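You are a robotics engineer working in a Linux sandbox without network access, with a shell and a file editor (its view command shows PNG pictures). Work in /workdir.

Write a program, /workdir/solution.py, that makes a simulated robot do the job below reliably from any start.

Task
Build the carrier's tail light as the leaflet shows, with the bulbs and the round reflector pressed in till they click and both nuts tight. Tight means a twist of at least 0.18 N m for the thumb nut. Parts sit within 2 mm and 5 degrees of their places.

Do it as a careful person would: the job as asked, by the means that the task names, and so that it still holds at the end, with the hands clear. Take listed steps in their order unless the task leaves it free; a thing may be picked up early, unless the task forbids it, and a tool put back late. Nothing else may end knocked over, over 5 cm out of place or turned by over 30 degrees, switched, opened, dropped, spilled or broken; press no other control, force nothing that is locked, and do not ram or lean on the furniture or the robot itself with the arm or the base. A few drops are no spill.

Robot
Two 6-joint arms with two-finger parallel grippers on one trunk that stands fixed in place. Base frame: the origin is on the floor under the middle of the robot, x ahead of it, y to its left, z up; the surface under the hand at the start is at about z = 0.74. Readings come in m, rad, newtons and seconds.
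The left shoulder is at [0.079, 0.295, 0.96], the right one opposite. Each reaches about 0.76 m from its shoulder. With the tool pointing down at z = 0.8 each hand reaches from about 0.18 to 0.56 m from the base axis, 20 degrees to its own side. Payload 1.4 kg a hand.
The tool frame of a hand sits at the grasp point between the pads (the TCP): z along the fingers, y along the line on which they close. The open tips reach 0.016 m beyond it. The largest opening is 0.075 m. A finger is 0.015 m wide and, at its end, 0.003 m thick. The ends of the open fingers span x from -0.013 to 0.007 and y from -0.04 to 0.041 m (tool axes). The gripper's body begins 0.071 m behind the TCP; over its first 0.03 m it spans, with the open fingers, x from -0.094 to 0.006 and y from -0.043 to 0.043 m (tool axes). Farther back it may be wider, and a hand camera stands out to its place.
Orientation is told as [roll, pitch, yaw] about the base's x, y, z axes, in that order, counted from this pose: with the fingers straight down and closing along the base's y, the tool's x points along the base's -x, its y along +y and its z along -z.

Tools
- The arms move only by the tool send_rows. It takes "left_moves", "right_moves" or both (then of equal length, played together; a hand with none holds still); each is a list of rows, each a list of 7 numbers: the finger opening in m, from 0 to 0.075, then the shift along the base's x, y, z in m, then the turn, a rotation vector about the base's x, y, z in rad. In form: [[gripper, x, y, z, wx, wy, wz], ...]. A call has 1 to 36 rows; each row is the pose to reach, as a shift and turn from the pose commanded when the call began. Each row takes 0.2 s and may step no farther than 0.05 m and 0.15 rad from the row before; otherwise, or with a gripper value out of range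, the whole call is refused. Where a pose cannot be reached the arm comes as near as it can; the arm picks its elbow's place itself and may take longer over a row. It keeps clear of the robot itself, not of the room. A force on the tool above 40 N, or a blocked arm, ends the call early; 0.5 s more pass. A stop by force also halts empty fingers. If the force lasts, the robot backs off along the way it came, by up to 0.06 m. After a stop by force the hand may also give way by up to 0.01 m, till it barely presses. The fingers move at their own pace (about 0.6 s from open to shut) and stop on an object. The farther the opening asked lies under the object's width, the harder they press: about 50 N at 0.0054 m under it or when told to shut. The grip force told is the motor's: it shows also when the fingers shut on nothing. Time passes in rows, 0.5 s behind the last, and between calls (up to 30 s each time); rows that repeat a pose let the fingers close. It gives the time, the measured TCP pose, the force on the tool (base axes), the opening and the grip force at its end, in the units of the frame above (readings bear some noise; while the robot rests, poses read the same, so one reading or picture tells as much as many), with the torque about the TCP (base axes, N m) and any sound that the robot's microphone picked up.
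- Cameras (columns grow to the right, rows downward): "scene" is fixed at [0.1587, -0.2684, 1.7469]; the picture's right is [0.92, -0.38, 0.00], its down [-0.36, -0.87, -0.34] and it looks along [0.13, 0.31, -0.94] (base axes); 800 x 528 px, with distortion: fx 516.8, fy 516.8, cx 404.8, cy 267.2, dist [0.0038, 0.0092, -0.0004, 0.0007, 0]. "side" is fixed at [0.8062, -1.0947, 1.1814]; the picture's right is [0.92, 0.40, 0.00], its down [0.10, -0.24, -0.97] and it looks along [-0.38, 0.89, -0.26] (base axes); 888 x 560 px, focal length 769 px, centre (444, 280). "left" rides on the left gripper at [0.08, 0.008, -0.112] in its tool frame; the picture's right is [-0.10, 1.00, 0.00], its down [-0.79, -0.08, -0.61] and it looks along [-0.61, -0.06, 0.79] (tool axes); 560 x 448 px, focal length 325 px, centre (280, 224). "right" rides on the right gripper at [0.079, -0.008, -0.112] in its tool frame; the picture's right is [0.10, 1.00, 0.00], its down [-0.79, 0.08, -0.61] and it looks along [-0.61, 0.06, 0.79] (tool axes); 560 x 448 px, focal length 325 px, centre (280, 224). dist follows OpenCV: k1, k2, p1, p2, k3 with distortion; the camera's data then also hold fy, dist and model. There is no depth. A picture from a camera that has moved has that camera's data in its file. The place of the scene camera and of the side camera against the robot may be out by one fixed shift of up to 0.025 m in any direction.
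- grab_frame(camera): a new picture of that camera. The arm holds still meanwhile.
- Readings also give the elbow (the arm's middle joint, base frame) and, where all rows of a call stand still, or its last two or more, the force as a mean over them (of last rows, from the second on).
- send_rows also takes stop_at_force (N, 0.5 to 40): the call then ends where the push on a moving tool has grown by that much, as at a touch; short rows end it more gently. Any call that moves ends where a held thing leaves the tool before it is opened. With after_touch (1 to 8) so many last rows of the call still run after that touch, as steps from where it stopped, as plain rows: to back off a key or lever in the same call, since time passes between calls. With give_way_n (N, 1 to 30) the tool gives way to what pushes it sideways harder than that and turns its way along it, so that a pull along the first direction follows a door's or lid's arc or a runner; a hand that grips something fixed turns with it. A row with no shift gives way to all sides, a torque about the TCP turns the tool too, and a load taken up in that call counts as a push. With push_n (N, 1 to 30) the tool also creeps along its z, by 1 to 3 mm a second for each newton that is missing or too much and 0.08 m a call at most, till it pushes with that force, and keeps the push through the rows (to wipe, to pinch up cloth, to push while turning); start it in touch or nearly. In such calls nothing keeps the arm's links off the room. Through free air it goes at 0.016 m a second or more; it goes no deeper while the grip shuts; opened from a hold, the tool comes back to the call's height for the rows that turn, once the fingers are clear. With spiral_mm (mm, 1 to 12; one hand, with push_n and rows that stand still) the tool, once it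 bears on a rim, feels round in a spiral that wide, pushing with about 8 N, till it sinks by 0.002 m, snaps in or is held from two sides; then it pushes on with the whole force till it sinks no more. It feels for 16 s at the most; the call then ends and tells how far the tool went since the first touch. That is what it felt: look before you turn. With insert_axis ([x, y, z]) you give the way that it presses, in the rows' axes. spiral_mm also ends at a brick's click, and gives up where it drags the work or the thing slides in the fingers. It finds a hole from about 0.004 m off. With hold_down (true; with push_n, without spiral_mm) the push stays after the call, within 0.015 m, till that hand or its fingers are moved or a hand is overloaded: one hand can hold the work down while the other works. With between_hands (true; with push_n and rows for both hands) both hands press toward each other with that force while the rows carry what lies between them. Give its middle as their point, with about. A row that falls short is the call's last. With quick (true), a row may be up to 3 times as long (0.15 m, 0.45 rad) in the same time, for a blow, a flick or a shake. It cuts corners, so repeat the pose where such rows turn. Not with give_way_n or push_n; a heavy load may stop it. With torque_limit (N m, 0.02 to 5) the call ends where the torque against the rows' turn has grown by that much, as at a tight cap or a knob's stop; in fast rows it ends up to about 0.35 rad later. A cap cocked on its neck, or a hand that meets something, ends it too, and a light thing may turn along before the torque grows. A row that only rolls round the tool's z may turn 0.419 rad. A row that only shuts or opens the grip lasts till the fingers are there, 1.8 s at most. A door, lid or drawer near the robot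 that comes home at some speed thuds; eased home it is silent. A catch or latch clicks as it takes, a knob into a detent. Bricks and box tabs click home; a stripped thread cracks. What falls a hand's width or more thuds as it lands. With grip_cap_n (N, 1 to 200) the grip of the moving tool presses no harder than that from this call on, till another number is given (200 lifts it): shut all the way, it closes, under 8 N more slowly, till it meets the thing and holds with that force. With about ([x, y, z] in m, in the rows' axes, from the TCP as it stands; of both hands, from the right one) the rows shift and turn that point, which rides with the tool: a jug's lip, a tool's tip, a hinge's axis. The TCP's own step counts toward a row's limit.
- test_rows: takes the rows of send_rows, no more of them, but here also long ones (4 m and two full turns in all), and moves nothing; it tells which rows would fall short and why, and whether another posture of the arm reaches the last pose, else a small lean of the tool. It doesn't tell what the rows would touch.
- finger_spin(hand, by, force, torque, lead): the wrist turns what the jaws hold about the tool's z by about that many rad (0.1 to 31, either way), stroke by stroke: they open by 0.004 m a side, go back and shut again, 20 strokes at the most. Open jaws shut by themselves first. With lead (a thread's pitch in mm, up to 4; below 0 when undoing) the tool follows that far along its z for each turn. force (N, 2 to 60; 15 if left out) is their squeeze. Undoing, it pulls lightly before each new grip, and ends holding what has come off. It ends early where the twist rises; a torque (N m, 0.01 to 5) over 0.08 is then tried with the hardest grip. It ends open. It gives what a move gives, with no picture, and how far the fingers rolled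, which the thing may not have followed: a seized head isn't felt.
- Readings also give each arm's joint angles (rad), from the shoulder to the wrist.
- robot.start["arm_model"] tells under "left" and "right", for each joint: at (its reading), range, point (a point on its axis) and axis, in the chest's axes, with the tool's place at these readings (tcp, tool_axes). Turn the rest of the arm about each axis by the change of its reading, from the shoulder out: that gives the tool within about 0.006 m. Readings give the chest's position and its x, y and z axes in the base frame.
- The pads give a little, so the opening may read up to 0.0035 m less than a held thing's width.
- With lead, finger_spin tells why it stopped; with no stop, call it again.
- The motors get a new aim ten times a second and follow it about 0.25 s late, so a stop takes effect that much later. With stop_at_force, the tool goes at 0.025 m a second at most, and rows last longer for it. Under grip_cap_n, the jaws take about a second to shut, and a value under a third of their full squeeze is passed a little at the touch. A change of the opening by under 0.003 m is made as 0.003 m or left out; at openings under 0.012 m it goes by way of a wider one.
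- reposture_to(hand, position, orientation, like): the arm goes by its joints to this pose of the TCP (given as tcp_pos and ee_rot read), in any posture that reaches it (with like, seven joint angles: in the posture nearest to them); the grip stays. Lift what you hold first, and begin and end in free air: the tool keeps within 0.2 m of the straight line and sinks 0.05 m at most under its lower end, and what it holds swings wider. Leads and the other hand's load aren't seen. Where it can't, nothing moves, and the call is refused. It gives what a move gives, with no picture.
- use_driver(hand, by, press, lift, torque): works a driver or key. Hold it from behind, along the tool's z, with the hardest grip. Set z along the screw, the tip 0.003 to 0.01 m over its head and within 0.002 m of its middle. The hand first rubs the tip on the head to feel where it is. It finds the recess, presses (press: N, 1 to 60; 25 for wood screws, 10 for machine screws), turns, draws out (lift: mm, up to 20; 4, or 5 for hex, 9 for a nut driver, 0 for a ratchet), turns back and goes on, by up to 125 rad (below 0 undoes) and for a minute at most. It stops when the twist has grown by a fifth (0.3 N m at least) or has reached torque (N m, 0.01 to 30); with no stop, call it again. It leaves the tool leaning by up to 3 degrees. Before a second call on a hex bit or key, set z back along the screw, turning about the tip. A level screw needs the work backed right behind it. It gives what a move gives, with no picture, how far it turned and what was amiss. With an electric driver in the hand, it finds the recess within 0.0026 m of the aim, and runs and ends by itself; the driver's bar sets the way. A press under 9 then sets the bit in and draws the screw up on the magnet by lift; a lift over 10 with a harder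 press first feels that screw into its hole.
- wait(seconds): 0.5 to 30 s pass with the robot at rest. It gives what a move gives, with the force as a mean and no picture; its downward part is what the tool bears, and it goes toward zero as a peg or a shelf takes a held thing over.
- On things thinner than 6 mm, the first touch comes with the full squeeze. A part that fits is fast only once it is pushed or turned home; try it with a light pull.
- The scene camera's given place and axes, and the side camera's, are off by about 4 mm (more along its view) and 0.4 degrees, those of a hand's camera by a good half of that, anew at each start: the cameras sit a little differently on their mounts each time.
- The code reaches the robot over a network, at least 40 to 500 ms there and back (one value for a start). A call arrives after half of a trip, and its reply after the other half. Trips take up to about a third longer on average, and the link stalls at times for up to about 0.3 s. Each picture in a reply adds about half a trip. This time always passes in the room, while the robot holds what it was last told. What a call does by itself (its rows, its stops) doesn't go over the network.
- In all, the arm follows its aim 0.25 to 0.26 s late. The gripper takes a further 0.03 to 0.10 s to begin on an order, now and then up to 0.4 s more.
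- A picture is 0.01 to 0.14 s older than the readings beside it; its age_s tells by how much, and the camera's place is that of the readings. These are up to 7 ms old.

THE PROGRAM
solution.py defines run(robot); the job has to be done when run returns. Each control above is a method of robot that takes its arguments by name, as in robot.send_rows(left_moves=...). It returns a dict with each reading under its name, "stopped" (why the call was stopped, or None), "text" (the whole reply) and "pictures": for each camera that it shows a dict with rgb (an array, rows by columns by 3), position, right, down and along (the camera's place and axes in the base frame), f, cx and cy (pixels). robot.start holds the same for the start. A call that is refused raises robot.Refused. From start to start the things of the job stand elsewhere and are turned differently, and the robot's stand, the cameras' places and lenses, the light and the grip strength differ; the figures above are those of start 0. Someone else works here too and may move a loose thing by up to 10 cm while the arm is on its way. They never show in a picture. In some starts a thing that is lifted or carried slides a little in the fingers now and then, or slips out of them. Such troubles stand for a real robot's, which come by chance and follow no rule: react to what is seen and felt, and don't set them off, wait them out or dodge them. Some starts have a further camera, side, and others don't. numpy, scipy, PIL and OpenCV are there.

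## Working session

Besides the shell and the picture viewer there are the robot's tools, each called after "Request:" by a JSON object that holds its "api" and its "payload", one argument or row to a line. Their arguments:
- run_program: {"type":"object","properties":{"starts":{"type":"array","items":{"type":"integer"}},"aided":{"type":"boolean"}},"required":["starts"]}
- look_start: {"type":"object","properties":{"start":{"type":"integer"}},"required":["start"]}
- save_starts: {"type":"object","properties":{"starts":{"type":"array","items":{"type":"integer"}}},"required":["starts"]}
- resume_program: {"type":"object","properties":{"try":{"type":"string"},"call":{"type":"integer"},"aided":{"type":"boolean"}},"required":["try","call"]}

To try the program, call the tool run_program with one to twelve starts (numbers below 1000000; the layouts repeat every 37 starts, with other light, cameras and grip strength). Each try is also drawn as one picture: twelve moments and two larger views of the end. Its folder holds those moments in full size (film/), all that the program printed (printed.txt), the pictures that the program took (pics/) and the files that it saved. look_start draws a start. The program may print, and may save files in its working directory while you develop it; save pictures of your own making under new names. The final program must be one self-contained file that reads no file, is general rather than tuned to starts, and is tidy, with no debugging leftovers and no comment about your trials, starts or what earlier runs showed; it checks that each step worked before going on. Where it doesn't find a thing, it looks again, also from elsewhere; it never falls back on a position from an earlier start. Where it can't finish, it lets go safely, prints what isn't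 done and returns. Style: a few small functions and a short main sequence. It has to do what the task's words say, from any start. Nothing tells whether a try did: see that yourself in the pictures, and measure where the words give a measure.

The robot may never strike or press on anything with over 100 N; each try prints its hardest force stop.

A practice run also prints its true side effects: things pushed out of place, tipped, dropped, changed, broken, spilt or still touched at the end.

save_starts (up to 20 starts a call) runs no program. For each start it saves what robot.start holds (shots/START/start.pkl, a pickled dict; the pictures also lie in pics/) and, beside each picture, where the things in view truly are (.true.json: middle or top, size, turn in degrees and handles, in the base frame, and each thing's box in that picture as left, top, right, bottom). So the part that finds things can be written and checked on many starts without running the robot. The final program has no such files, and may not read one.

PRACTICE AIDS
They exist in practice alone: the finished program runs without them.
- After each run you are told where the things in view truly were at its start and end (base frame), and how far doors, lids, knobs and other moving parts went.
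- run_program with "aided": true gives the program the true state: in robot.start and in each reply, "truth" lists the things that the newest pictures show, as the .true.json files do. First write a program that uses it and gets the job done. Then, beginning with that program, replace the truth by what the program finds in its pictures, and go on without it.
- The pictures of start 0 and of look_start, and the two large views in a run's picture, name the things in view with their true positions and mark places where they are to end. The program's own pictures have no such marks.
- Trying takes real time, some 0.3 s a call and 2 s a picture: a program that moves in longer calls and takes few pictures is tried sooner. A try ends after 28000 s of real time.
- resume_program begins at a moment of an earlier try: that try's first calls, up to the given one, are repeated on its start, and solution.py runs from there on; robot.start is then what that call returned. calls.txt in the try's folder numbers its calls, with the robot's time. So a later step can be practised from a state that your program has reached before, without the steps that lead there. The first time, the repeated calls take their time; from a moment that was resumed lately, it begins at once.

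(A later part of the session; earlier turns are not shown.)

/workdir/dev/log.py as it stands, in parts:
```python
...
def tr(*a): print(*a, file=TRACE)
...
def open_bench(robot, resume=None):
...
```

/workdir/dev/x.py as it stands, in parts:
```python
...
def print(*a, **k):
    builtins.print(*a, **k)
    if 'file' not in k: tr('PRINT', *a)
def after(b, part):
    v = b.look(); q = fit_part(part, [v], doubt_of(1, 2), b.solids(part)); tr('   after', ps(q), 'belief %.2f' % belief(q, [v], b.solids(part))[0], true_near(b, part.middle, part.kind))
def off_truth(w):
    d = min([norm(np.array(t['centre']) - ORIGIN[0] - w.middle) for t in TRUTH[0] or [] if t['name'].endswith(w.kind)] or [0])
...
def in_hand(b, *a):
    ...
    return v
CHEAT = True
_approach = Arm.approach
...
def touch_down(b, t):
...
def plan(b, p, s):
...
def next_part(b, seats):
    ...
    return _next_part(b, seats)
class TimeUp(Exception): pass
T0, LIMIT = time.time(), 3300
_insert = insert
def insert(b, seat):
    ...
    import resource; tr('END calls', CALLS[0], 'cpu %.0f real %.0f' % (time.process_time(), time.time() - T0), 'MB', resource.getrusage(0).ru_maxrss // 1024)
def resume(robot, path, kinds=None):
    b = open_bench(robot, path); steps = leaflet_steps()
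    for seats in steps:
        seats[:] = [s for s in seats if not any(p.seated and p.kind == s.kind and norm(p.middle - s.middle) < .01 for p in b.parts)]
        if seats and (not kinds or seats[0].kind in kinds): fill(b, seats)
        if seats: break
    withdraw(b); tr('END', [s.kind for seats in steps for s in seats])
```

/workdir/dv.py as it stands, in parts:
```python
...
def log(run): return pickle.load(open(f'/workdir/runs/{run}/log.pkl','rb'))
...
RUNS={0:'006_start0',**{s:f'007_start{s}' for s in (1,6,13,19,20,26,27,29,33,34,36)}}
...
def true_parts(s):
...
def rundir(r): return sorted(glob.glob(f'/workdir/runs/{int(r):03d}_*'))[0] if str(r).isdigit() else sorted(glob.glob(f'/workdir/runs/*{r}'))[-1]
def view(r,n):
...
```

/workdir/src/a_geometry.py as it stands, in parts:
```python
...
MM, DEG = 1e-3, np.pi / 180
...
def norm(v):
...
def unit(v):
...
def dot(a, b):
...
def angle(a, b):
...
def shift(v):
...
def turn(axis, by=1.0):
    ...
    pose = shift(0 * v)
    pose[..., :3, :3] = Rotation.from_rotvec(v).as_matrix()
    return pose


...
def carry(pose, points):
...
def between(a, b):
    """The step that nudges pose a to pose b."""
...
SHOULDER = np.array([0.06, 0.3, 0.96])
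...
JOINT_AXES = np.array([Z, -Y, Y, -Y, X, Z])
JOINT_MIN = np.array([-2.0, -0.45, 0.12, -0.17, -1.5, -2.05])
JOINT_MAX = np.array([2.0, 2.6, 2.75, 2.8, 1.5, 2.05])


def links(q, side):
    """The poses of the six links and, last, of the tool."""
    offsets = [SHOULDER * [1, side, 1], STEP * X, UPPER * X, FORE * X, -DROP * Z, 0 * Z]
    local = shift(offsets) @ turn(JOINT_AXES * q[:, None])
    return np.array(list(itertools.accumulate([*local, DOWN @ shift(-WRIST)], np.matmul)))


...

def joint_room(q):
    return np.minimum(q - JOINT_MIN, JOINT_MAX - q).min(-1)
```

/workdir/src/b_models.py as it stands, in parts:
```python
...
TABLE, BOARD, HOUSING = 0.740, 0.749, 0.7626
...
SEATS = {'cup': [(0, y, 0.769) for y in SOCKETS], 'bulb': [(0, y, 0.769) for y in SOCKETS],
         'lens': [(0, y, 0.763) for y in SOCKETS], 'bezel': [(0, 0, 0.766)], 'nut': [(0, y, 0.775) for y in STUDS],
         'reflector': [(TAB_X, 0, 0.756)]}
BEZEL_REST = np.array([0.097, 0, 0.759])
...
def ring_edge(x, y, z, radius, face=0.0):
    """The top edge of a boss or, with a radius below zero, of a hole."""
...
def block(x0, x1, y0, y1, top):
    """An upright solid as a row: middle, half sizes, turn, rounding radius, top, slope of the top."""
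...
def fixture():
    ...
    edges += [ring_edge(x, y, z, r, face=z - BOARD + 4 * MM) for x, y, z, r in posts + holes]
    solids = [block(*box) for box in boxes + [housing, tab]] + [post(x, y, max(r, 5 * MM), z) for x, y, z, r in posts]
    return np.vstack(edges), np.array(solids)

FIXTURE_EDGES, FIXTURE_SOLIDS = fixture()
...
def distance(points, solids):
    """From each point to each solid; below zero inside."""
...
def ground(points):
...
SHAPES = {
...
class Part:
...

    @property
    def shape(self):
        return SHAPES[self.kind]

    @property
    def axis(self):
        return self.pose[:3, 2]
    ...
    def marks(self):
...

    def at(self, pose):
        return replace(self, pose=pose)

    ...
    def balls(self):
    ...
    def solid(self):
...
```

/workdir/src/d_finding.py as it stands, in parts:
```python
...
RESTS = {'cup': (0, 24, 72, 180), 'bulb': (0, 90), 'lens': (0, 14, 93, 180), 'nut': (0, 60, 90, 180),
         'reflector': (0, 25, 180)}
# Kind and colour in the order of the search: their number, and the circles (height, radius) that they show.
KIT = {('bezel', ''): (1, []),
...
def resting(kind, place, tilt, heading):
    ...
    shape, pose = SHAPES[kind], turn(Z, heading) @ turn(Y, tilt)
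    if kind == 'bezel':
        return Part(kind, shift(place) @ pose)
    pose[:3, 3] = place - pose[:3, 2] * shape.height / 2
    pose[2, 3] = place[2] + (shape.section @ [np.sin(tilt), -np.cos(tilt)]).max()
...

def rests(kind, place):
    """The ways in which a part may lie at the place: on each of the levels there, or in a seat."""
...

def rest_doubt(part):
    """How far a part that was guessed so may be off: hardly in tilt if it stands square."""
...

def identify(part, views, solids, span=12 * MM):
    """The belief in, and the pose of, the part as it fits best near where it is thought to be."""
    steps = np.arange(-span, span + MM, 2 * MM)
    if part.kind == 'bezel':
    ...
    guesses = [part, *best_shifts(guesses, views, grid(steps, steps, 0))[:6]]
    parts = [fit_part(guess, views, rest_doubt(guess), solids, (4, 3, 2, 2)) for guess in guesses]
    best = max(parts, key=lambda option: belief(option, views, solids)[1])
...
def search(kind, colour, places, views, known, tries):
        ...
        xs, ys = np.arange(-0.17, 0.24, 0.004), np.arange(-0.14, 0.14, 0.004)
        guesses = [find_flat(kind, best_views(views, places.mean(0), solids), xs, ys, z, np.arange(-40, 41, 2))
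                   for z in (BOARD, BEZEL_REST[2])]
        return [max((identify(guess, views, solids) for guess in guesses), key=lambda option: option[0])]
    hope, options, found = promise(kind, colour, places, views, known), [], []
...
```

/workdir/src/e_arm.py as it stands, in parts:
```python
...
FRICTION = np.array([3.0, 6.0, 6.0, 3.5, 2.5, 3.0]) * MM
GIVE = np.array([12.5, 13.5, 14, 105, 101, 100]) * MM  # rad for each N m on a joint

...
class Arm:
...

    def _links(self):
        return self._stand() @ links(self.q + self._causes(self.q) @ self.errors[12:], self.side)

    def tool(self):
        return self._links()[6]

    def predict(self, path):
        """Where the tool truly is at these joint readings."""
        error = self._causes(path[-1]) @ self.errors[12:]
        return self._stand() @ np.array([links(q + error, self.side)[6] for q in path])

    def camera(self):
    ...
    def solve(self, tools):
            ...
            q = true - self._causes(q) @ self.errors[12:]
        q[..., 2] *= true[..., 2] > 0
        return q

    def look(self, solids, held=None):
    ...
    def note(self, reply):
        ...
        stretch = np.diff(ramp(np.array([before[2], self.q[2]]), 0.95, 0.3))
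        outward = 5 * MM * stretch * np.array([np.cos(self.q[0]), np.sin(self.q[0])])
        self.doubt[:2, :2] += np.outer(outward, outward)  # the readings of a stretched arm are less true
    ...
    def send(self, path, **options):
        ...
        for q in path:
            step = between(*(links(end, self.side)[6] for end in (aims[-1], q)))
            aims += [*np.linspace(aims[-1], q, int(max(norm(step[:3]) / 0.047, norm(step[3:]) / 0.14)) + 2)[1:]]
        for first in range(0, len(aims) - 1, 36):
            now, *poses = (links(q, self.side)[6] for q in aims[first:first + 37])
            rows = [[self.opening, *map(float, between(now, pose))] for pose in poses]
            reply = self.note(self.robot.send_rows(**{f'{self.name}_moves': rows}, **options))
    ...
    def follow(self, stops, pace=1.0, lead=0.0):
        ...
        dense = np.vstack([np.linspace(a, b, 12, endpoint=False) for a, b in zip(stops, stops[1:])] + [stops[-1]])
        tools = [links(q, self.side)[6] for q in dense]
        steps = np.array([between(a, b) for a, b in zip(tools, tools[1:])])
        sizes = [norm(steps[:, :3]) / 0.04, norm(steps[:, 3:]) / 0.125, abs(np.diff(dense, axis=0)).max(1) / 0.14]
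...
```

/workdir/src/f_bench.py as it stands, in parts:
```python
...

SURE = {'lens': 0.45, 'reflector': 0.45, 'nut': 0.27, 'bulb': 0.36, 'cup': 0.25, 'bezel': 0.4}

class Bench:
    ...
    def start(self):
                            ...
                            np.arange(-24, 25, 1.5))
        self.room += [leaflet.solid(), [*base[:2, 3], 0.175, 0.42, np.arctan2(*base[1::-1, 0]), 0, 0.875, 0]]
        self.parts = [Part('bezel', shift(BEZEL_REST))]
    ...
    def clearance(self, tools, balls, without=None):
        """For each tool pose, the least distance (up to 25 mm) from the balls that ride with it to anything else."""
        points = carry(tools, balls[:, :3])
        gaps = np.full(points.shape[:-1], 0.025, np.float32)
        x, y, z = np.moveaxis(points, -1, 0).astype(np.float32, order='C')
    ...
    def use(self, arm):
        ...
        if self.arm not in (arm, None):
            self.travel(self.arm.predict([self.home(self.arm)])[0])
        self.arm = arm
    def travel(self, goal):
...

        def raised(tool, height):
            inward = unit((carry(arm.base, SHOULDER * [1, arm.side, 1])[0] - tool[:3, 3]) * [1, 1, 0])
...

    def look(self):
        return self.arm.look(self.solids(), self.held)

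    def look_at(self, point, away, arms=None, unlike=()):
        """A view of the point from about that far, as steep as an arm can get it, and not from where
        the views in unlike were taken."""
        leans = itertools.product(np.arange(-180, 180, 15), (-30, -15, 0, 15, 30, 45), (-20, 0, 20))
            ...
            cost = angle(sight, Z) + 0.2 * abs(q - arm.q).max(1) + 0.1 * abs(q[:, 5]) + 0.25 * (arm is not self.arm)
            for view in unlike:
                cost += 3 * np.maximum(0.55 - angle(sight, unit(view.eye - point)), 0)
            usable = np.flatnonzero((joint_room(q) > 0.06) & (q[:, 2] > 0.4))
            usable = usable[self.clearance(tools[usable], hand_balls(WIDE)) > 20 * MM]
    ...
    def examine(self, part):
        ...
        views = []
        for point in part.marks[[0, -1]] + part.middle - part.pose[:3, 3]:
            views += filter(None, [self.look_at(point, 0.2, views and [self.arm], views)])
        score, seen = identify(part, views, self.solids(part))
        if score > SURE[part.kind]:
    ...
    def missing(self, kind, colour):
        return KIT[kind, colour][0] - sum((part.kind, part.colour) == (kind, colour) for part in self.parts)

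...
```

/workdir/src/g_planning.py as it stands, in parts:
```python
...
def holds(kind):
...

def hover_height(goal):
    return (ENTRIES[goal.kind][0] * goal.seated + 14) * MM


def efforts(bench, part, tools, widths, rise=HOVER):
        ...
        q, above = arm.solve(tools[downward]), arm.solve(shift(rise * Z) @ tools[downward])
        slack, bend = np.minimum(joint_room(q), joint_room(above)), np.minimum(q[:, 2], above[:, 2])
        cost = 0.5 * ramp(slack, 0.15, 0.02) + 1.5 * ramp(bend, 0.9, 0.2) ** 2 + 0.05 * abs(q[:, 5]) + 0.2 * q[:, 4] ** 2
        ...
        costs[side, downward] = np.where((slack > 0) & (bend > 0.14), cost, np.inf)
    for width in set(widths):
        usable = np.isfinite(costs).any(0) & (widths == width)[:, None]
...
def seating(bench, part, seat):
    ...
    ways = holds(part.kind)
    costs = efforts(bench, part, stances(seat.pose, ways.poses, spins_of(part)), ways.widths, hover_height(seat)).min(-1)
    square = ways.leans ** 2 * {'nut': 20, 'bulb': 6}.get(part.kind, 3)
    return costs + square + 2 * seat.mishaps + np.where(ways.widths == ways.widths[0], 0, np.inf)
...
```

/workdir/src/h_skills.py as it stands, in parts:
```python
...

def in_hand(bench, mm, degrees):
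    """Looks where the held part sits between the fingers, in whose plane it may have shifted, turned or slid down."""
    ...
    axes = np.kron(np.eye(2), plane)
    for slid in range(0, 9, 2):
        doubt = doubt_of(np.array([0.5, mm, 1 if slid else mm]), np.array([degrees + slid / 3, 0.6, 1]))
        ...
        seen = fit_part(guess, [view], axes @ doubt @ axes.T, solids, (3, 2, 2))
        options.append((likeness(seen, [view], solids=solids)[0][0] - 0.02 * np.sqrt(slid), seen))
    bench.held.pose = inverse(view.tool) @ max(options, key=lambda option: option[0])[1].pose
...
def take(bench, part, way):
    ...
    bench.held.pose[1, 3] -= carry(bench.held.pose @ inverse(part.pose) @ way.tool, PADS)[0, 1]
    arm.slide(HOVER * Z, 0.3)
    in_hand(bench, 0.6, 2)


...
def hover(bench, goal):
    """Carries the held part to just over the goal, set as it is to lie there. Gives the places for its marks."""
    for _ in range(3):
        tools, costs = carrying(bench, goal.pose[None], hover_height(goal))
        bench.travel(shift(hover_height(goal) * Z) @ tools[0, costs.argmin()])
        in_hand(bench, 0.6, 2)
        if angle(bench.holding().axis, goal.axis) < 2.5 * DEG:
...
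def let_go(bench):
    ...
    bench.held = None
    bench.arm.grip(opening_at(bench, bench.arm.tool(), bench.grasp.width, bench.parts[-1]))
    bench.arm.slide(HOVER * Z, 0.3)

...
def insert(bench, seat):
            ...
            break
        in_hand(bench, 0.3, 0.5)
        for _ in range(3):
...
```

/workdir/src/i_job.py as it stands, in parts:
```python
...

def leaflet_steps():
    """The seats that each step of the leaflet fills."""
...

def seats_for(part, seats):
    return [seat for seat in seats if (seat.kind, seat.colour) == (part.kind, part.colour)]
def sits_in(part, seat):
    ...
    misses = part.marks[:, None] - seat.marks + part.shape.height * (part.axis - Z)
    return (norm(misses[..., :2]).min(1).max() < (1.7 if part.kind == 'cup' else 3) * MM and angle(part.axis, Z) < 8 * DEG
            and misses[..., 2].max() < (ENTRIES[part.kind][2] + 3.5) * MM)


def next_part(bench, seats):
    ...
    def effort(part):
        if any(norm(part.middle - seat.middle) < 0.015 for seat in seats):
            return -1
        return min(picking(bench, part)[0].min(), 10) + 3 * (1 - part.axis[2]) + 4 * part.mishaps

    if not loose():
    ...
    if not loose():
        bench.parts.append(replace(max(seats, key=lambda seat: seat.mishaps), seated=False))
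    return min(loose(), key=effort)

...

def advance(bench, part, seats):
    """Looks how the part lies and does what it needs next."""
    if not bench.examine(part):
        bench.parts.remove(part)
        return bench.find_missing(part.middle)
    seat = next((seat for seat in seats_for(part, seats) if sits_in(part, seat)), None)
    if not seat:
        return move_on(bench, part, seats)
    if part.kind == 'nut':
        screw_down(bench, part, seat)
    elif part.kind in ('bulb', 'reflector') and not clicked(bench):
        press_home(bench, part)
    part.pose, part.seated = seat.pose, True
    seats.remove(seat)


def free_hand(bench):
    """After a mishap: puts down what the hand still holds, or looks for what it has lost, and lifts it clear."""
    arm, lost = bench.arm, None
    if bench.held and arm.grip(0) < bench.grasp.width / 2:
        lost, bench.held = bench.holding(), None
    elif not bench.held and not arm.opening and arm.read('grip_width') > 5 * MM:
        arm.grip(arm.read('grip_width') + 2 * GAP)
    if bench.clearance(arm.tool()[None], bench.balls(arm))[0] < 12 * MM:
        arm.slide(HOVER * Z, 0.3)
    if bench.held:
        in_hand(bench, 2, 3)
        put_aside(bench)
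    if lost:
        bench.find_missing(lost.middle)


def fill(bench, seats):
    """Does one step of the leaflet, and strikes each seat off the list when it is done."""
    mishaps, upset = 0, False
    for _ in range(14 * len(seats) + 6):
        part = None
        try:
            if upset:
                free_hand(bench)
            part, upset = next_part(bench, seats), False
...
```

View /workdir/tmp/show.png

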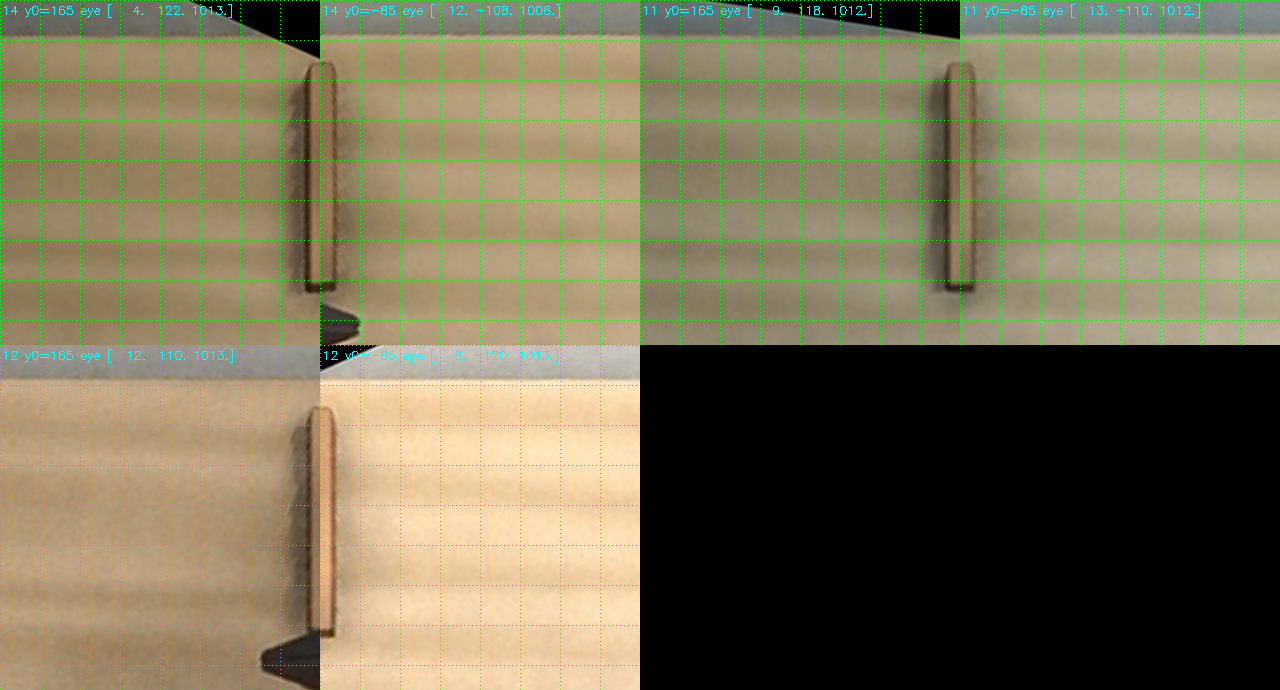

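```bash
cd /workdir && ./snap.sh ctx7_start && cat > tmp/ed1.py <<'EOF'
def sub(f,a,b,n=1):
    p='/workdir/'+f; s=open(p).read(); assert s.count(a)>=1 and (n==0 or s.count(a)==n),(f,s.count(a),a); open(p,'w').write(s.replace(a,b))
EOF
cat > tmp/e71.py <<'EOF'
exec(open('/workdir/tmp/ed1.py').read())
A='src/a_geometry.py'
sub(A,"Rotation.from_rotvec(v).as_matrix()\n","Rotation.from_rotvec(v.reshape(-1, 3)).as_matrix().reshape(*v.shape, 3)\n")
sub(A,'''JOINT_MAX = np.array([2.0, 2.6, 2.75, 2.8, 1.5, 2.05])
''','''JOINT_MAX = np.array([2.0, 2.6, 2.75, 2.8, 1.5, 2.05])
# The robot keeps each hand, taken as these balls (x, y, z, radius), clear of its trunk and of that arm.
HAND_BULK = np.array([(x, side * y, z, radius) for side in (1, -1) for x, y, z, radius in (
    (-1, 38, 4, 17), (-15, 37, -43, 35), (-11, 41, -63, 35), (-76, 46, -67, 30), (-44, 10, -170, 54), (78, 6, -130, 31))]) * MM
TRUNK_CORNER, ARM_RADIUS = np.array([0.152, 0.426, 0.855]), 0.038
''')
sub(A,'''    local = shift(offsets) @ turn(JOINT_AXES * q[:, None])
''','''    local = np.moveaxis(shift(offsets) @ turn(JOINT_AXES * q[..., None]), -3, 0)
''')
sub(A,'''def joint_room(q):
    return np.minimum(q - JOINT_MIN, JOINT_MAX - q).min(-1)
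''','''def body_gap(q, side):
    """How far the hand is from the robot's trunk, shoulder and upper arm."""
    poses = links(q, side)
    points, (column, shoulder, elbow) = carry(poses[6], HAND_BULK[:, :3]), poses[:3, ..., None, :3, 3]
    gaps = norm(np.maximum(points * [1, side, 1] - TRUNK_CORNER, 0))
    for start, run in ((column, -0.16 * Z), (shoulder, elbow - shoulder)):
        along = np.clip(dot(points - start, run) / dot(run, run), 0, 1)
        gaps = np.minimum(gaps, norm(points - start - along[..., None] * run) - ARM_RADIUS)
    return (gaps - HAND_BULK[:, 3]).min(-1)
''')
B='src/b_models.py'
sub(B,'''    solids = [block(*box) for box in boxes + [housing, tab]] +''','''    rails = [(0.0685, 0.1245, y - 0.0035, y + 0.0035, BEZEL_REST[2]) for y in (0.085, -0.085)]
    solids = [block(*box) for box in boxes + rails + [housing, tab]] +''')
E='src/e_arm.py'
sub(E,'''GIVE = np''','''STRETCH = np.array([0, 0.5, 1, 0.5, 0, 0])  # changes the reach alone
GIVE = np''')
sub(E,'''    def _links(self):
        return self._stand() @ links(self.q + self._causes(self.q) @ self.errors[12:], self.side)
''','''    def _fold(self, q):
        """A nearly straight arm falls short of its readings, the more the larger its wrist's errors are:
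        it reaches as far as with an elbow bend of hypot(bend, fold / bend)."""
        wrist, swing, roll = self.errors[14:17]
        return abs(1.8 * wrist * np.cos(q[..., 0]) + (1.1 * swing - 0.4 * roll) * np.sin(q[..., 0]))

    def _links(self, q=None):
        q = self.q if q is None else q
        bend = np.maximum(q[..., 2], 0.1)
        short = np.multiply.outer(np.hypot(bend, self._fold(q) / bend) - bend, STRETCH)
        return self._stand() @ links(q + short + self._causes(q.reshape(-1, 6)[-1]) @ self.errors[12:], self.side)
''')
sub(E,'''    def tool(self):
        return self._links()[6]

    def predict(self, path):
        """Where the tool truly is at these joint readings."""
        error = self._causes(path[-1]) @ self.errors[12:]
        return self._stand() @ np.array([links(q + error, self.side)[6] for q in path])
''','''    def tool(self, q=None):
        """Where the tool truly is, now or at these joint readings."""
        return self._links(q)[6]
''')
sub(E,'''        q[..., 2] *= true[..., 2] > 0
        return q
''','''        square, fold = q[..., 2] ** 2 / 2, self._fold(q)
        bend = np.sqrt(np.maximum(square + np.sqrt(np.maximum(square ** 2 - fold ** 2, 0)), fold))
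        return q + np.multiply.outer(bend - q[..., 2], STRETCH)

    def freedom(self, q):
        """For rows of joint readings, how far (rad) they keep from the joints' ends, from full stretch and,
        by a like measure, from the robot's body."""
        bend = q[:, 2] - self._fold(q) / np.maximum(q[:, 2], 0.01)
        freedom = np.minimum(np.minimum(q - JOINT_MIN, JOINT_MAX - q).min(1), 0.15 * (bend - 0.14))
        freedom[freedom > 0] = np.minimum(freedom[freedom > 0], 8 * (body_gap(q[freedom > 0], self.side) - 5 * MM))
        return freedom
''')
sub(E,"outward = 5 * MM * stretch","outward = 1.5 * MM * stretch")
sub(E,"        tools = [links(q, self.side)[6] for q in dense]\n","        tools = links(dense, self.side)[6]\n")
sub(E,"            now, *poses = (links(q, self.side)[6] for q in aims[first:first + 37])\n","            now, *poses = links(np.array(aims[first:first + 37]), self.side)[6]\n")
sub(E,"            step = between(*(links(end, self.side)[6] for end in (aims[-1], q)))\n","            step = between(*links(np.array([aims[-1], q]), self.side)[6])\n")
F='src/f_bench.py'
sub(F,"[*base[:2, 3], 0.175, 0.42, np.arctan2(*base[1::-1, 0]), 0, 0.875, 0]]","[*base[:2, 3], *TRUNK_CORNER[:2], np.arctan2(*base[1::-1, 0]), 0, TRUNK_CORNER[2], 0]]")
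sub(F,'''        points = carry(tools, balls[:, :3])
''','''        if len(tools) > 1000:
            return np.concatenate([self.clearance(half, balls, without) for half in np.array_split(tools, 2)])
        points = carry(tools, balls[:, :3])
''')
sub(F,"self.travel(self.arm.predict([self.home(self.arm)])[0])","self.travel(self.arm.tool(self.home(self.arm)))")
s=open('/workdir/'+F).read(); a=s.index("        def raised(tool, height):"); b=s.index("    def look(self):")
sub(F,s[a:b],'''        def detour(tool, height, out):
            outward = unit((tool[:3, 3] - carry(arm.base, SHOULDER * [1, arm.side, 1])[0]) * [1, 1, 0])
            rise = max(height - tool[2, 3], 0)
            tools = shift(rise * Z + np.outer(out - rise * np.array([0, 0.3, -0.3, 0.6, -0.6, 1, 1.5]), outward)) @ tool
            usable = (arm.freedom(arm.solve(tools)) > 0) & (self.clearance(tools, balls) >= need)
            return [tools[usable.argmax()]] if (rise or out) and usable.any() else []

        for out, height in itertools.product((0, 0.05, 0.1), (0, 0.84, 0.87, 0.91, 0.96, 1.02)):
            stops = [arm.solve(tool) for tool in (*detour(here, height, out), *detour(goal, height, out), goal)]
            path = np.vstack([np.linspace(a, b, 20) for a, b in zip([arm.q, *stops], stops)])
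            gaps = body_gap(path, arm.side)
            spare = min(self.clearance(arm.tool(path), balls).min() - need, 0.3 * (gaps.min() - min(*gaps[[0, -1]], 9 * MM) + MM))
            options.append((spare, stops))
            if spare >= 0:
                break
        arm.fly(max(options, key=lambda option: option[0])[1])

''')
sub(F,"usable = np.flatnonzero((joint_room(q) > 0.06) & (q[:, 2] > 0.4))","usable = np.flatnonzero(arm.freedom(q) > 0.045)")
sub(F,'''    def look_at(self, point, away, arms=None, unlike=()):
        """A view of the point from about that far, as steep as an arm can get it, and not from where
        the views in unlike were taken."""''','''    def look_at(self, point, away, arms=None, unlike=None):
        """A view of the point from about that far, as steep as an arm can get it, or from another side
        than the view unlike."""''')
sub(F,'''            for view in unlike:
                cost += 3 * np.maximum(0.55 - angle(sight, unit(view.eye - point)), 0)''','''            if unlike:
                cost += 3 * np.maximum(0.55 - angle(sight, unit(unlike.eye - point)), 0)''')
sub(F,'''        for point in part.marks[[0, -1]] + part.middle - part.pose[:3, 3]:
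            views += filter(None, [self.look_at(point, 0.2, views and [self.arm], views)])
''','''        for point in part.marks + part.middle - part.pose[:3, 3]:
            first = self.look_at(point, 0.2)
            views += filter(None, [first, first and self.look_at(point, 0.2, [self.arm], first)])
''')
G='src/g_planning.py'
s=open('/workdir/'+G).read(); a=s.index("        slack, bend = np.minimum(joint_room(q)"); b=s.index("    for width in set(widths):")
sub(G,s[a:b],'''        slack, bend = np.minimum(arm.freedom(q), arm.freedom(above)), np.minimum(q[:, 2], above[:, 2])
        cost = 0.3 * ramp(slack, 0.15, 0.02) + 3 * ramp(slack, 0.07, 0) + 1.5 * ramp(bend, 0.9, 0.2) ** 2
        costs[side, downward] = np.where(slack > 0, cost + 0.05 * abs(q[:, 5]) + 0.2 * q[:, 4] ** 2, np.inf)
''')
D='src/d_finding.py'
sub(D,'''    if kind == 'bezel':
        return Part(kind, shift(place) @ pose)
''','''    if kind == 'bezel':
        return Part(kind, shift(place + abs(np.sin(tilt)) * shape.width / 2 * Z) @ pose)
''')
s=open('/workdir/'+D).read(); a=s.index("def rests(kind, place):"); b=s.index("def rest_doubt")
sub(D,s[a:b],'''def rests(part):
    """The ways in which the part may lie about where it is: in a seat, or on each of the levels there."""
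    kind, place = part.kind, part.middle
    yield from (Part(kind, shift(seat)) for seat in SEATS[kind] if norm((place - seat)[:2]) < 0.02)
    under = FIXTURE_SOLIDS[distance(place * [1, 1, 0], FIXTURE_SOLIDS) < 0]
    levels = {*ground(place + ring_edge(0, 0, 0, 12 * MM)[:, :3]), *under[under[:, 2] > 0.01, 6]}
    for level, tilt in itertools.product(BEZEL_LEVELS if kind == 'bezel' else levels, np.array(RESTS[kind]) * DEG):
        if kind == 'bezel':
            headings = np.arctan2(*part.pose[1::-1, 0]) + np.arange(-4, 5) * DEG
        else:
            headings = np.linspace(0, 2 * np.pi, 1 + int(20 * np.sin(tilt) + 0.5), endpoint=False)
        yield from (resting(kind, np.r_[place[:2], level], tilt, heading) for heading in headings)


''')
sub(D,"""         'reflector': (0, 25, 180)}
""","""         'reflector': (0, 25, 180), 'bezel': (-30, -12, 0, 12, 30)}
BEZEL_LEVELS = (BOARD, BEZEL_REST[2], SEATS['lens'][0][2] + SHAPES['lens'].height)
""")
s=open('/workdir/'+D).read(); a=s.index("    steps = np.arange(-span, span + MM, 2 * MM)"); b=s.index("    parts = [fit_part(guess, views, rest_doubt")
sub(D,s[a:b],'''    if part.kind != 'bezel':
        views = best_views(views, part.middle + part.shape.height / 2 * Z, solids)
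        solids = solids[distance(part.middle, solids) < 0.09]
    if not views:
        return 0, part
    guesses, steps = [part, *(part.at(rest.pose) for rest in rests(part))], np.arange(-12, 13, 2) * MM
    guesses = [part, *best_shifts(guesses, views, grid(steps, steps, 0))[:6]]
''')
sub(D,"def identify(part, views, solids, span=12 * MM):","def identify(part, views, solids):")
sub(D,'''        guesses = [find_flat(kind, best_views(views, places.mean(0), solids), xs, ys, z, np.arange(-40, 41, 2))
                   for z in (BOARD, BEZEL_REST[2])]
''','''        views = sorted(views, key=lambda view: -worth(view, places[::50]).mean())[:6]
        guesses = [find_flat(kind, views, xs, ys, z, np.arange(-40, 41, 2)) for z in BEZEL_LEVELS]
''')
EOF
./py tmp/e71.py && grep -n "predict\|joint_room" src/*.py dev/*.py
```

```text
dev/probe.py:12:        if joint_room(q) < .03 or q[2] < .2: continue
```

```bash
cd /workdir && cat > tmp/e72.py <<'EOF'
exec(open('/workdir/tmp/ed1.py').read())
H='src/h_skills.py'
sub(H,"def in_hand(bench, mm, degrees):","def in_hand(bench, mm=0.6, degrees=2, slide_mm=8):")
sub(H,"for slid in range(0, 9, 2):","for slid in range(0, slide_mm + 1, 2):")
sub(H,"- 0.02 * np.sqrt(slid), seen))","- 0.03 * np.sqrt(slid), seen))")
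sub(H,"in_hand(bench, 0.6, 2)","in_hand(bench)",2)
sub(H,"in_hand(bench, 0.3, 0.5)","in_hand(bench, 0.3, 0.5, 0)")
sub(H,'''    arm.slide(HOVER * Z, 0.3)
    in_hand(bench)
''','''    arm.slide(max(HOVER, hover_height(part.kind, part.near_seat)) * Z, 0.3)
    in_hand(bench)
''')
sub(H,'''    for _ in range(3):
        tools, costs = carrying(bench, goal.pose[None], hover_height(goal))
        bench.travel(shift(hover_height(goal) * Z) @ tools[0, costs.argmin()])
''','''    height = hover_height(goal.kind, goal.seated)
    for _ in range(3):
        tools, costs = carrying(bench, goal.pose[None], height)
        bench.travel(shift(height * Z) @ tools[0, costs.argmin()])
''')
sub(H,'''    bench.arm.grip(opening_at(bench, bench.arm.tool(), bench.grasp.width, bench.parts[-1]))
''','''    width = max(bench.grasp.width, bench.arm.read('grip_width'))
    bench.arm.grip(opening_at(bench, bench.arm.tool(), width, bench.parts[-1]))
''')
G='src/g_planning.py'
sub(G,'''def hover_height(goal):
    return (ENTRIES[goal.kind][0] * goal.seated + 14) * MM
''','''def hover_height(kind, over_seat):
    return (ENTRIES[kind][0] * over_seat + 14) * MM
''')
sub(G,'''    costs = efforts(bench, part, stances(seat.pose, ways.poses, spins_of(part)), ways.widths, hover_height(seat)).min(-1)
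''','''    tools = stances(seat.pose, ways.poses, spins_of(part))
    costs = efforts(bench, part, tools, ways.widths, hover_height(part.kind, True)).min(-1)
''')
B='src/b_models.py'
sub(B,'''    def at(self, pose):
''','''    @property
    def near_seat(self):
        return norm((self.pose[:3, 3] - SEATS[self.kind])[:, :2]).min() < 0.015

    def at(self, pose):
''')
F='src/f_bench.py'
sub(F,"        return KIT[kind, colour][0] - sum((part.kind, part.colour) == (kind, colour) for part in self.parts)","        return max(KIT[kind, colour][0] - sum((part.kind, part.colour) == (kind, colour) for part in self.parts), 0)")
sub(F,"'bezel': 0.4}","'bezel': 0.33}")
J='src/i_job.py'
s=open('/workdir/'+J).read()
a=s.index("def leaflet_steps"); b=s.index("def seats_for")
sub(J,s[a:b],'''def leaflet_seats():
    """The seats that are to be filled, in the leaflet's order."""
    steps = [('cup', ['chrome'] * 5), ('bulb', ['white'] * 5), ('lens', ['orange', 'red', 'red', 'white', 'red']),
             ('bezel', ['']), ('nut', ['brass'] * 2), ('reflector', ['red'])]
    return [Part(kind, shift(place), colour, seated=True) for kind, colours in steps
            for place, colour in zip(SEATS[kind], colours)]


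''')
sub(J,'''    return (norm(misses[..., :2]).min(1).max() < (1.7 if part.kind == 'cup' else 3) * MM and angle(part.axis, Z) < 8 * DEG
            and misses[..., 2].max() < (ENTRIES[part.kind][2] + 3.5) * MM)
''','''    aside, above = np.array({'cup': (1.7, 3.5), 'bezel': (8, 5)}.get(part.kind, (3, 3.5))) * MM
    return (norm(misses[..., :2]).min(1).max() < aside and angle(part.axis, Z) < 8 * DEG
            and misses[..., 2].max() < ENTRIES[part.kind][2] * MM + above)
''')
sub(J,'''        if any(norm(part.middle - seat.middle) < 0.015 for seat in seats):
            return -1
        return min(picking(bench, part)[0].min(), 10) + 3 * (1 - part.axis[2]) + 4 * part.mishaps
''','''        taking = -10 if part.near_seat else min(picking(bench, part)[0].min(), 10)
        return taking + 3 * (1 - part.axis[2]) + 4 * part.mishaps
''')
sub(J,"        bench.parts.append(replace(max(seats, key=lambda seat: seat.mishaps), seated=False))\n","        bench.parts += [replace(seat, seated=False) for seat in seats]  # it may have dropped into its place\n")
s=open('/workdir/'+J).read()
a=s.index("def advance")
sub(J,s[a:],'''def advance(bench, part, seats):
    """Looks how the part lies and does what it needs next. Gives its seat if it is now fast in one."""
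    if not bench.examine(part):
        bench.parts.remove(part)
        return bench.find_missing(part.middle)
    seat = next((seat for seat in seats_for(part, seats) if sits_in(part, seat)), None)
    if not seat:
        return move_on(bench, part, seats)
    if part.kind == 'nut':
        screw_down(bench, part, seat)
    elif part.kind in ('bulb', 'reflector') and not clicked(bench):
        press_home(bench, part)
    part.pose, part.seated = seat.pose, True
    return seat


def free_hand(bench):
    """After a mishap: puts down what the hand still holds, or looks for what it has lost, and lifts it clear."""
    arm, lost = bench.arm, None
    width = arm.grip(0) if bench.held else arm.read('grip_width')
    among_things = bench.clearance(arm.tool()[None], hand_balls(width))[0] < 12 * MM
    if bench.held and width < (bench.grasp.width - 6 * MM if among_things else 4 * MM):
        lost, bench.held = bench.holding(), None
    if not bench.held and not arm.opening and width > 4 * MM:
        arm.grip(width + 2 * GAP)
    if among_things and arm.freedom(arm.solve(shift([HOVER * Z]) @ arm.tool()))[0] > 0:
        arm.slide(HOVER * Z, 0.3)
    if bench.held:
        in_hand(bench, 2, 3)
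        put_aside(bench)
    if lost:
        bench.find_missing(lost.middle)


def recheck(bench, kind, todo):
    """Puts the seats of this kind back on the list."""
    for part in bench.parts:
        if part.seated and part.kind == kind:
            todo.insert(0, replace(part))
            part.seated = False


def build(bench, todo):
    """Fills the seats step by step and strikes them off the list, for as long as that gets on."""
    upset, rounds, fewest = False, 0, len(todo)
    while todo and rounds < 25:
        part, seats = None, [seat for seat in todo if seat.kind == todo[0].kind]
        try:
            if upset:
                free_hand(bench)
            part, upset = next_part(bench, seats), False
            if seat := advance(bench, part, seats):
                todo.remove(seat)
                bench.snags = []
        except Exception as trouble:
            print(f'trying again: {trouble}')
            upset, bench.snags = True, [*bench.snags, bench.arm.tool()][-4:] if part and part.mishaps else []
            for item in filter(None, (part, bench.held)):
                item.mishaps += 1
            if bench.held and bench.held.kind == 'bezel':
                recheck(bench, 'lens', todo)
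        rounds, fewest = (0, len(todo)) if len(todo) < fewest else (rounds + 1, fewest)


def withdraw(bench):
    """Leaves nothing in the hands, and the hands clear of the work."""
    try:
        free_hand(bench)
    except Exception:
        if bench.held:
            touch_down(bench, bench.holding().marks * [1, 1, 0] + BOARD * Z)
            let_go(bench)
    bench.use(None)


def run(robot):
    bench, todo = Bench(robot), leaflet_seats()
    try:
        bench.start()
        bench.find_missing()
        build(bench, todo)
        withdraw(bench)
    except Exception as trouble:
        print(f'stopping: {trouble}')
    print('not done: ' + ', '.join(seat.kind for seat in todo) if todo else 'the tail light is built')
''')
X='dev/x.py'
sub(X,"class TimeUp(Exception)","class TimeUp(BaseException)")
sub(X,"T0, LIMIT = time.time(), 3300","T0, LIMIT = time.time(), 5000")
sub(X,"CHEAT = True","CHEAT = False")
sub(X,"    if 'file' not in k: tr('PRINT', *a)\n","""    if 'file' not in k:
        tr('PRINT', *a)
        if sys.exc_info()[0] not in (None, Trouble, TimeUp): tr('BUG', traceback.format_exc())
""")
s=open('/workdir/'+X).read(); a=s.index("def resume(")
sub(X,s[a:],'''def resume(robot, path, kinds=None):
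    b = open_bench(robot, path)
    todo = [s for s in leaflet_seats() if (not kinds or s.kind in kinds) and not any(p.seated and p.kind == s.kind and norm(p.middle - s.middle) < .01 for p in b.parts)]
    try: build(b, todo); withdraw(b)
    except TimeUp: print('time up')
    tr('END', [s.kind for s in todo])
''')
EOF
./py tmp/e72.py && sed -i "s/PRINT\\\\|FAILED/BUG\\\\|PRINT\\\\|FAILED/" sm.sh && cat sm.sh && cat > tmp/r1.py <<'EOF'
from dv import *
class Fake:
    def __init__(s,n): s.start=load(n%37)
def fake_bench(s):
    if isinstance(s,str):
        ck=min(glob.glob(rundir(s)+'/ck/*.pkl'),key=lambda f:int(os.path.basename(f)[:-4])); d=pickle.load(open(ck,'rb'))[1]
        b=Bench(Fake(0))
        for a,e in zip(b.arms,d['arms']): vars(a).update(e)
        b.parts=[Part(*p) for p in d['parts']]; b.room=d['room']; b.room[-1][2:4]=TRUNK_CORNER[:2]; b.room[-1][6]=TRUNK_CORNER[2]; return b
    L=log(RUNS[s]); b=Bench(Fake(s)); P=[Part(*p) for p in pickle.load(open(f'tmp/parts{s}.pkl','rb'))]; base=L['base']
    for a in b.arms:
        a.base=base; e=[v['errors'] for v in L['views'] if v['arm']==a.name][-1]; a.errors[:len(e)]=e
    b.room+=[P[1].solid(),[*base[:2, 3], *TRUNK_CORNER[:2], np.arctan2(*base[1::-1, 0]), 0, TRUNK_CORNER[2], 0]]; T=true_parts(s)
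    b.parts=[p for p in P if p.kind in('bezel','nut','reflector') or p.kind!='leaflet' and min(norm(t['at']-p.middle) for t in T if t['kind']==p.kind)<.005]
    return b
def lean(h): return np.arctan2(h[0,2],-h[2,2])/DEG
def dry(b):
    o=''
    for p in b.parts:
        if p.kind=='bezel': p.colour=''
    for kind in SEATS:
      seats=[s for s in leaflet_seats() if s.kind==kind]; o+=' |'+kind[:3]
      for _ in range(25):
        if not [p for p in b.parts if not p.seated and seats_for(p,seats)]: break
        p=next_part(b,seats); pl=plan(b,p,seats_for(p,seats))
        o+=' %d:%s%s(%.1f)'%(angle(p.axis,Z)/DEG,pl.arm.name[0],'E' if pl.width!=holds(p.kind).widths[0] else round(lean(pl.hold)),pl.cost)+('' if pl.goal.seated else '>%d'%round(angle(pl.goal.axis,Z)/DEG))
        if not np.isfinite(pl.cost): o+='!!%s'%(p.middle*1e3).round(); b.parts.remove(p); continue
        p.pose=pl.goal.pose
        if pl.goal.seated:
            p.seated=True; seats.remove(pl.goal)
            if p.kind=='nut':
                try: a,T=stroke_of(b,p,pl.goal); o+='[%s%d]'%(a.name[0],len(T))
                except Trouble: o+='[!!]'
        elif p.axis[2]>.95: p.pose=resting(p.kind,p.middle*[1,1,0]+BOARD*Z,0,0).pose
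    return o
if sys.argv[0].endswith('r1.py'):
  import resource
  for s in sys.argv[1:]:
    b=fake_bench(int(s) if s.isdigit() else s); t=time.time(); o=dry(b)
    print(s,'%.0fs %dMB'%(time.time()-t,resource.getrusage(0).ru_maxrss//1024),o,flush=True)
EOF
(./py tmp/r1.py 029_start7 029_start9 029_start10 029_start14 029_start8 > tmp/o1.txt 2>&1 & ./py tmp/r1.py 6 26 33 19 > tmp/o2.txt 2>&1; wait); cat tmp/o1.txt tmp/o2.txt
```

```text
#!/bin/bash
# sm.sh NNN: the notable events of each try of a batch
for d in /workdir/runs/$1_*; do echo "== $(basename $d) $(grep '^END' $d/trace.txt)"; grep -n 'BUG\|PRINT\|FAILED\|BLOCKED\|OFF \|^FIND \[\|missing \[(\|heard: [^s]\|stopped\|out of reach' $d/trace.txt | grep -v 'nut tightened' | cut -c1-${2:-170} | head -${3:-14}; done
029_start7 33s 122MB  |cup 0:l0(0.0) 0:l0(0.0) 0:l-5(0.1) 0:r0(0.1) 0:l-25(0.8) |bul 0:r0(1.0) 0:r0(1.1) 88:r-90(6.0)>90 89:l-55(3.7)>0 0:l0(1.0) 92:r-90(5.8)>90 89:l-55(3.7)>0 0:l0(1.0) 90:r-90(6.6)>90 89:l-55(3.8)>0 0:l0(1.1) |len 0:r0(0.1) 0:l5(0.1) 0:r-5(0.1) 0:l15(0.5) 0:l-5(0.2) |bez 0:l-15(1.4) |nut 0:r0(0.4)[r23] 0:r-30(2.1)>0 0:l0(0.2)[l25] |ref 0:r0(0.3)
029_start9 34s 123MB  |cup 0:l0(0.1) 0:l0(0.2) 0:l10(0.6) 0:l-30(1.2) 24:l-40(1.7) |bul 0:r0(1.1) 88:r-65(4.4)>10 0:r0(1.1) 90:r-100(6.0)>90 89:r-55(3.5)>0 0:l0(1.1) 80:l180(inf)>80!![ 154. -238.  747.] 88:l180(inf)>89!![-219. -166.  748.] |len 0:r-5(0.1) 0:r0(0.2) 0:l5(0.3) 0:l0(0.2) 0:r0(0.1) |bez 0:r20(1.7) |nut 0:r-45(2.3)>0 0:l0(0.2)[l23] 64:r-100(4.7)>90 89:r-50(2.8)>0 0:r0(0.3)[r27] |ref 0:r5(0.6)
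029_start10 38s 125MB  |cup 0:l-5(0.1) 0:r0(0.0) 0:l-5(0.1) 0:l-20(0.5) 25:l-25(0.9) |bul 87:r-65(5.2)>10 0:l0(1.0) 88:r-100(5.9)>90 89:r95(6.2)>90 89:r-50(3.8)>0 0:r0(1.0) 89:l-50(3.6)>0 0:r0(1.0) 89:r-65(5.9)>10 0:r0(1.0) 102:r-120(6.5)>90 89:l-50(3.6)>0 0:r0(1.1) |len 0:r0(0.1) 0:r-5(0.1) 0:l10(0.3) 0:l0(0.1) 0:r0(0.1) |bez 0:r-5(1.0) |nut 0:r0(0.2)[r24] 0:r10(1.3)[l23] |ref 0:r0(0.3)
029_start14 29s 125MB  |cup 0:l0(0.2) 0:l5(0.4) 0:l-25(0.8) 0:l-35(1.4) 0:l-45(2.2) |bul 0:r0(1.1) 90:r-55(3.5)>0 0:r0(1.1) 89:r55(4.3)>5 0:r0(1.1) 89:r50(4.1)>0 0:r0(1.2) 91:r90(6.1)>90 89:r-55(3.5)>0 0:l0(1.2) |len 0:r-5(0.1) 0:r0(0.2) 0:l5(0.3) 0:r0(0.1) 12:l-20(0.6) |bez 0:r25(2.6) |nut 0:r0(0.4)[r27] 0:r-45(2.6)>0 0:l0(0.4)[l22] |ref 0:r-15(0.6)
029_start8 32s 125MB  |cup 0:l-5(0.1) 0:l0(0.2) 0:l5(0.4) 0:l-45(2.1) 25:l10(0.5) |bul 0:r0(1.2) 0:r0(1.3) 89:r90(5.4)>90 89:r-55(3.4)>0 0:l0(1.1) 90:r-110(7.3)>90 89:l-55(3.5)>0 0:l0(1.1) 88:r45(6.7)>5 0:r5(1.6) |len 0:r0(0.2) 0:l0(0.1) 0:l0(0.2) 0:r0(0.3) 0:l0(0.3) |bez 0:l25(3.0) |nut 0:r0(0.4)[r23] 0:r-45(3.3)>0 0:l0(0.2)[l25] |ref 0:r0(0.4)
6 33s 120MB  |cup 0:l5(0.2) 0:l5(0.4) 0:l15(0.7) 0:l-30(1.1) 0:l-45(3.7) |bul 0:r5(2.1) 87:l55(4.4)>5 0:l0(1.2) 88:l45(4.2)>0 0:l5(1.6) 90:r-90(8.4)>90 89:r-50(5.3)>0 0:l10(2.9) 90:r90(12.5)>90 89:r-55(5.8)>0 0:r15(3.4) |len 0:l10(0.5) 0:r10(0.5) 0:r-25(0.9) 0:l5(0.3) 0:l-25(0.9) |bez 0:l30(inf)>0!![ 97.   0. 764.] |nut 0:r-45(2.3)>0 0:l0(0.3)[l17] 0:l180(inf)>0!![ 232. -227.  750.] |ref 24:r15(0.9)
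26 24s 122MB  |cup 0:l5(0.2) 0:l-35(1.3) 0:l-30(1.2) 21:l0(0.3) |bul 0:r10(0.8) 86:r-55(3.4)>0 0:l0(1.2) 92:r85(6.0)>90 89:l-55(3.6)>0 0:l0(1.3) 88:r50(11.0)>10 0:l10(2.4) |len 0:l-25(0.8) 0:l10(0.6) 0:l10(0.5) 0:l0(0.2) 12:l-35(1.5) |bez 0:lE(18.5)>0 0:l0(3.3) |nut 0:r-35(2.3)>0 0:l0(0.3)[l19] 0:r-40(2.6)>0 0:r0(0.6)[r8] |ref 17:r20(1.1)
33 24s 126MB  |cup 0:l0(0.1) 0:l0(0.3) 0:l10(0.6) 0:l-35(1.4) 21:l-35(1.4) |bul 0:r0(1.1) 0:r0(1.2) 89:l45(3.3)>0 0:l0(1.1) 89:r-55(3.4)>0 0:r0(1.2) 84:r-60(4.4)>5 0:l0(1.2) |len 0:l0(0.2) 0:r-10(0.2) 0:r0(0.2) 0:r0(0.3) 0:l0(0.3) |bez 0:r25(3.1) |nut 0:r0(0.5)[r26] 179:l180(inf)>180!![ 174. -244.  749.] |ref 24:r-15(0.7)
19 26s 127MB  |cup 0:l-15(0.4) 0:l10(0.6) 71:l-30(1.2) |bul 0:r0(0.2) 90:r-55(2.9)>0 0:r0(0.2) 90:r90(5.7)>90 89:r-55(3.5)>0 0:r0(1.2) 90:r50(4.4)>0 0:r5(1.8) |len 0:r0(0.1) 0:l15(0.6) 0:r5(0.3) 0:l5(0.4) 0:r0(0.3) |bez 0:r25(3.1) |nut 0:r0(0.5)[r27] 88:r-120(4.9)>90 89:l-50(2.6)>0 0:l0(0.4)[l14] |ref 18:r-15(0.7)
```

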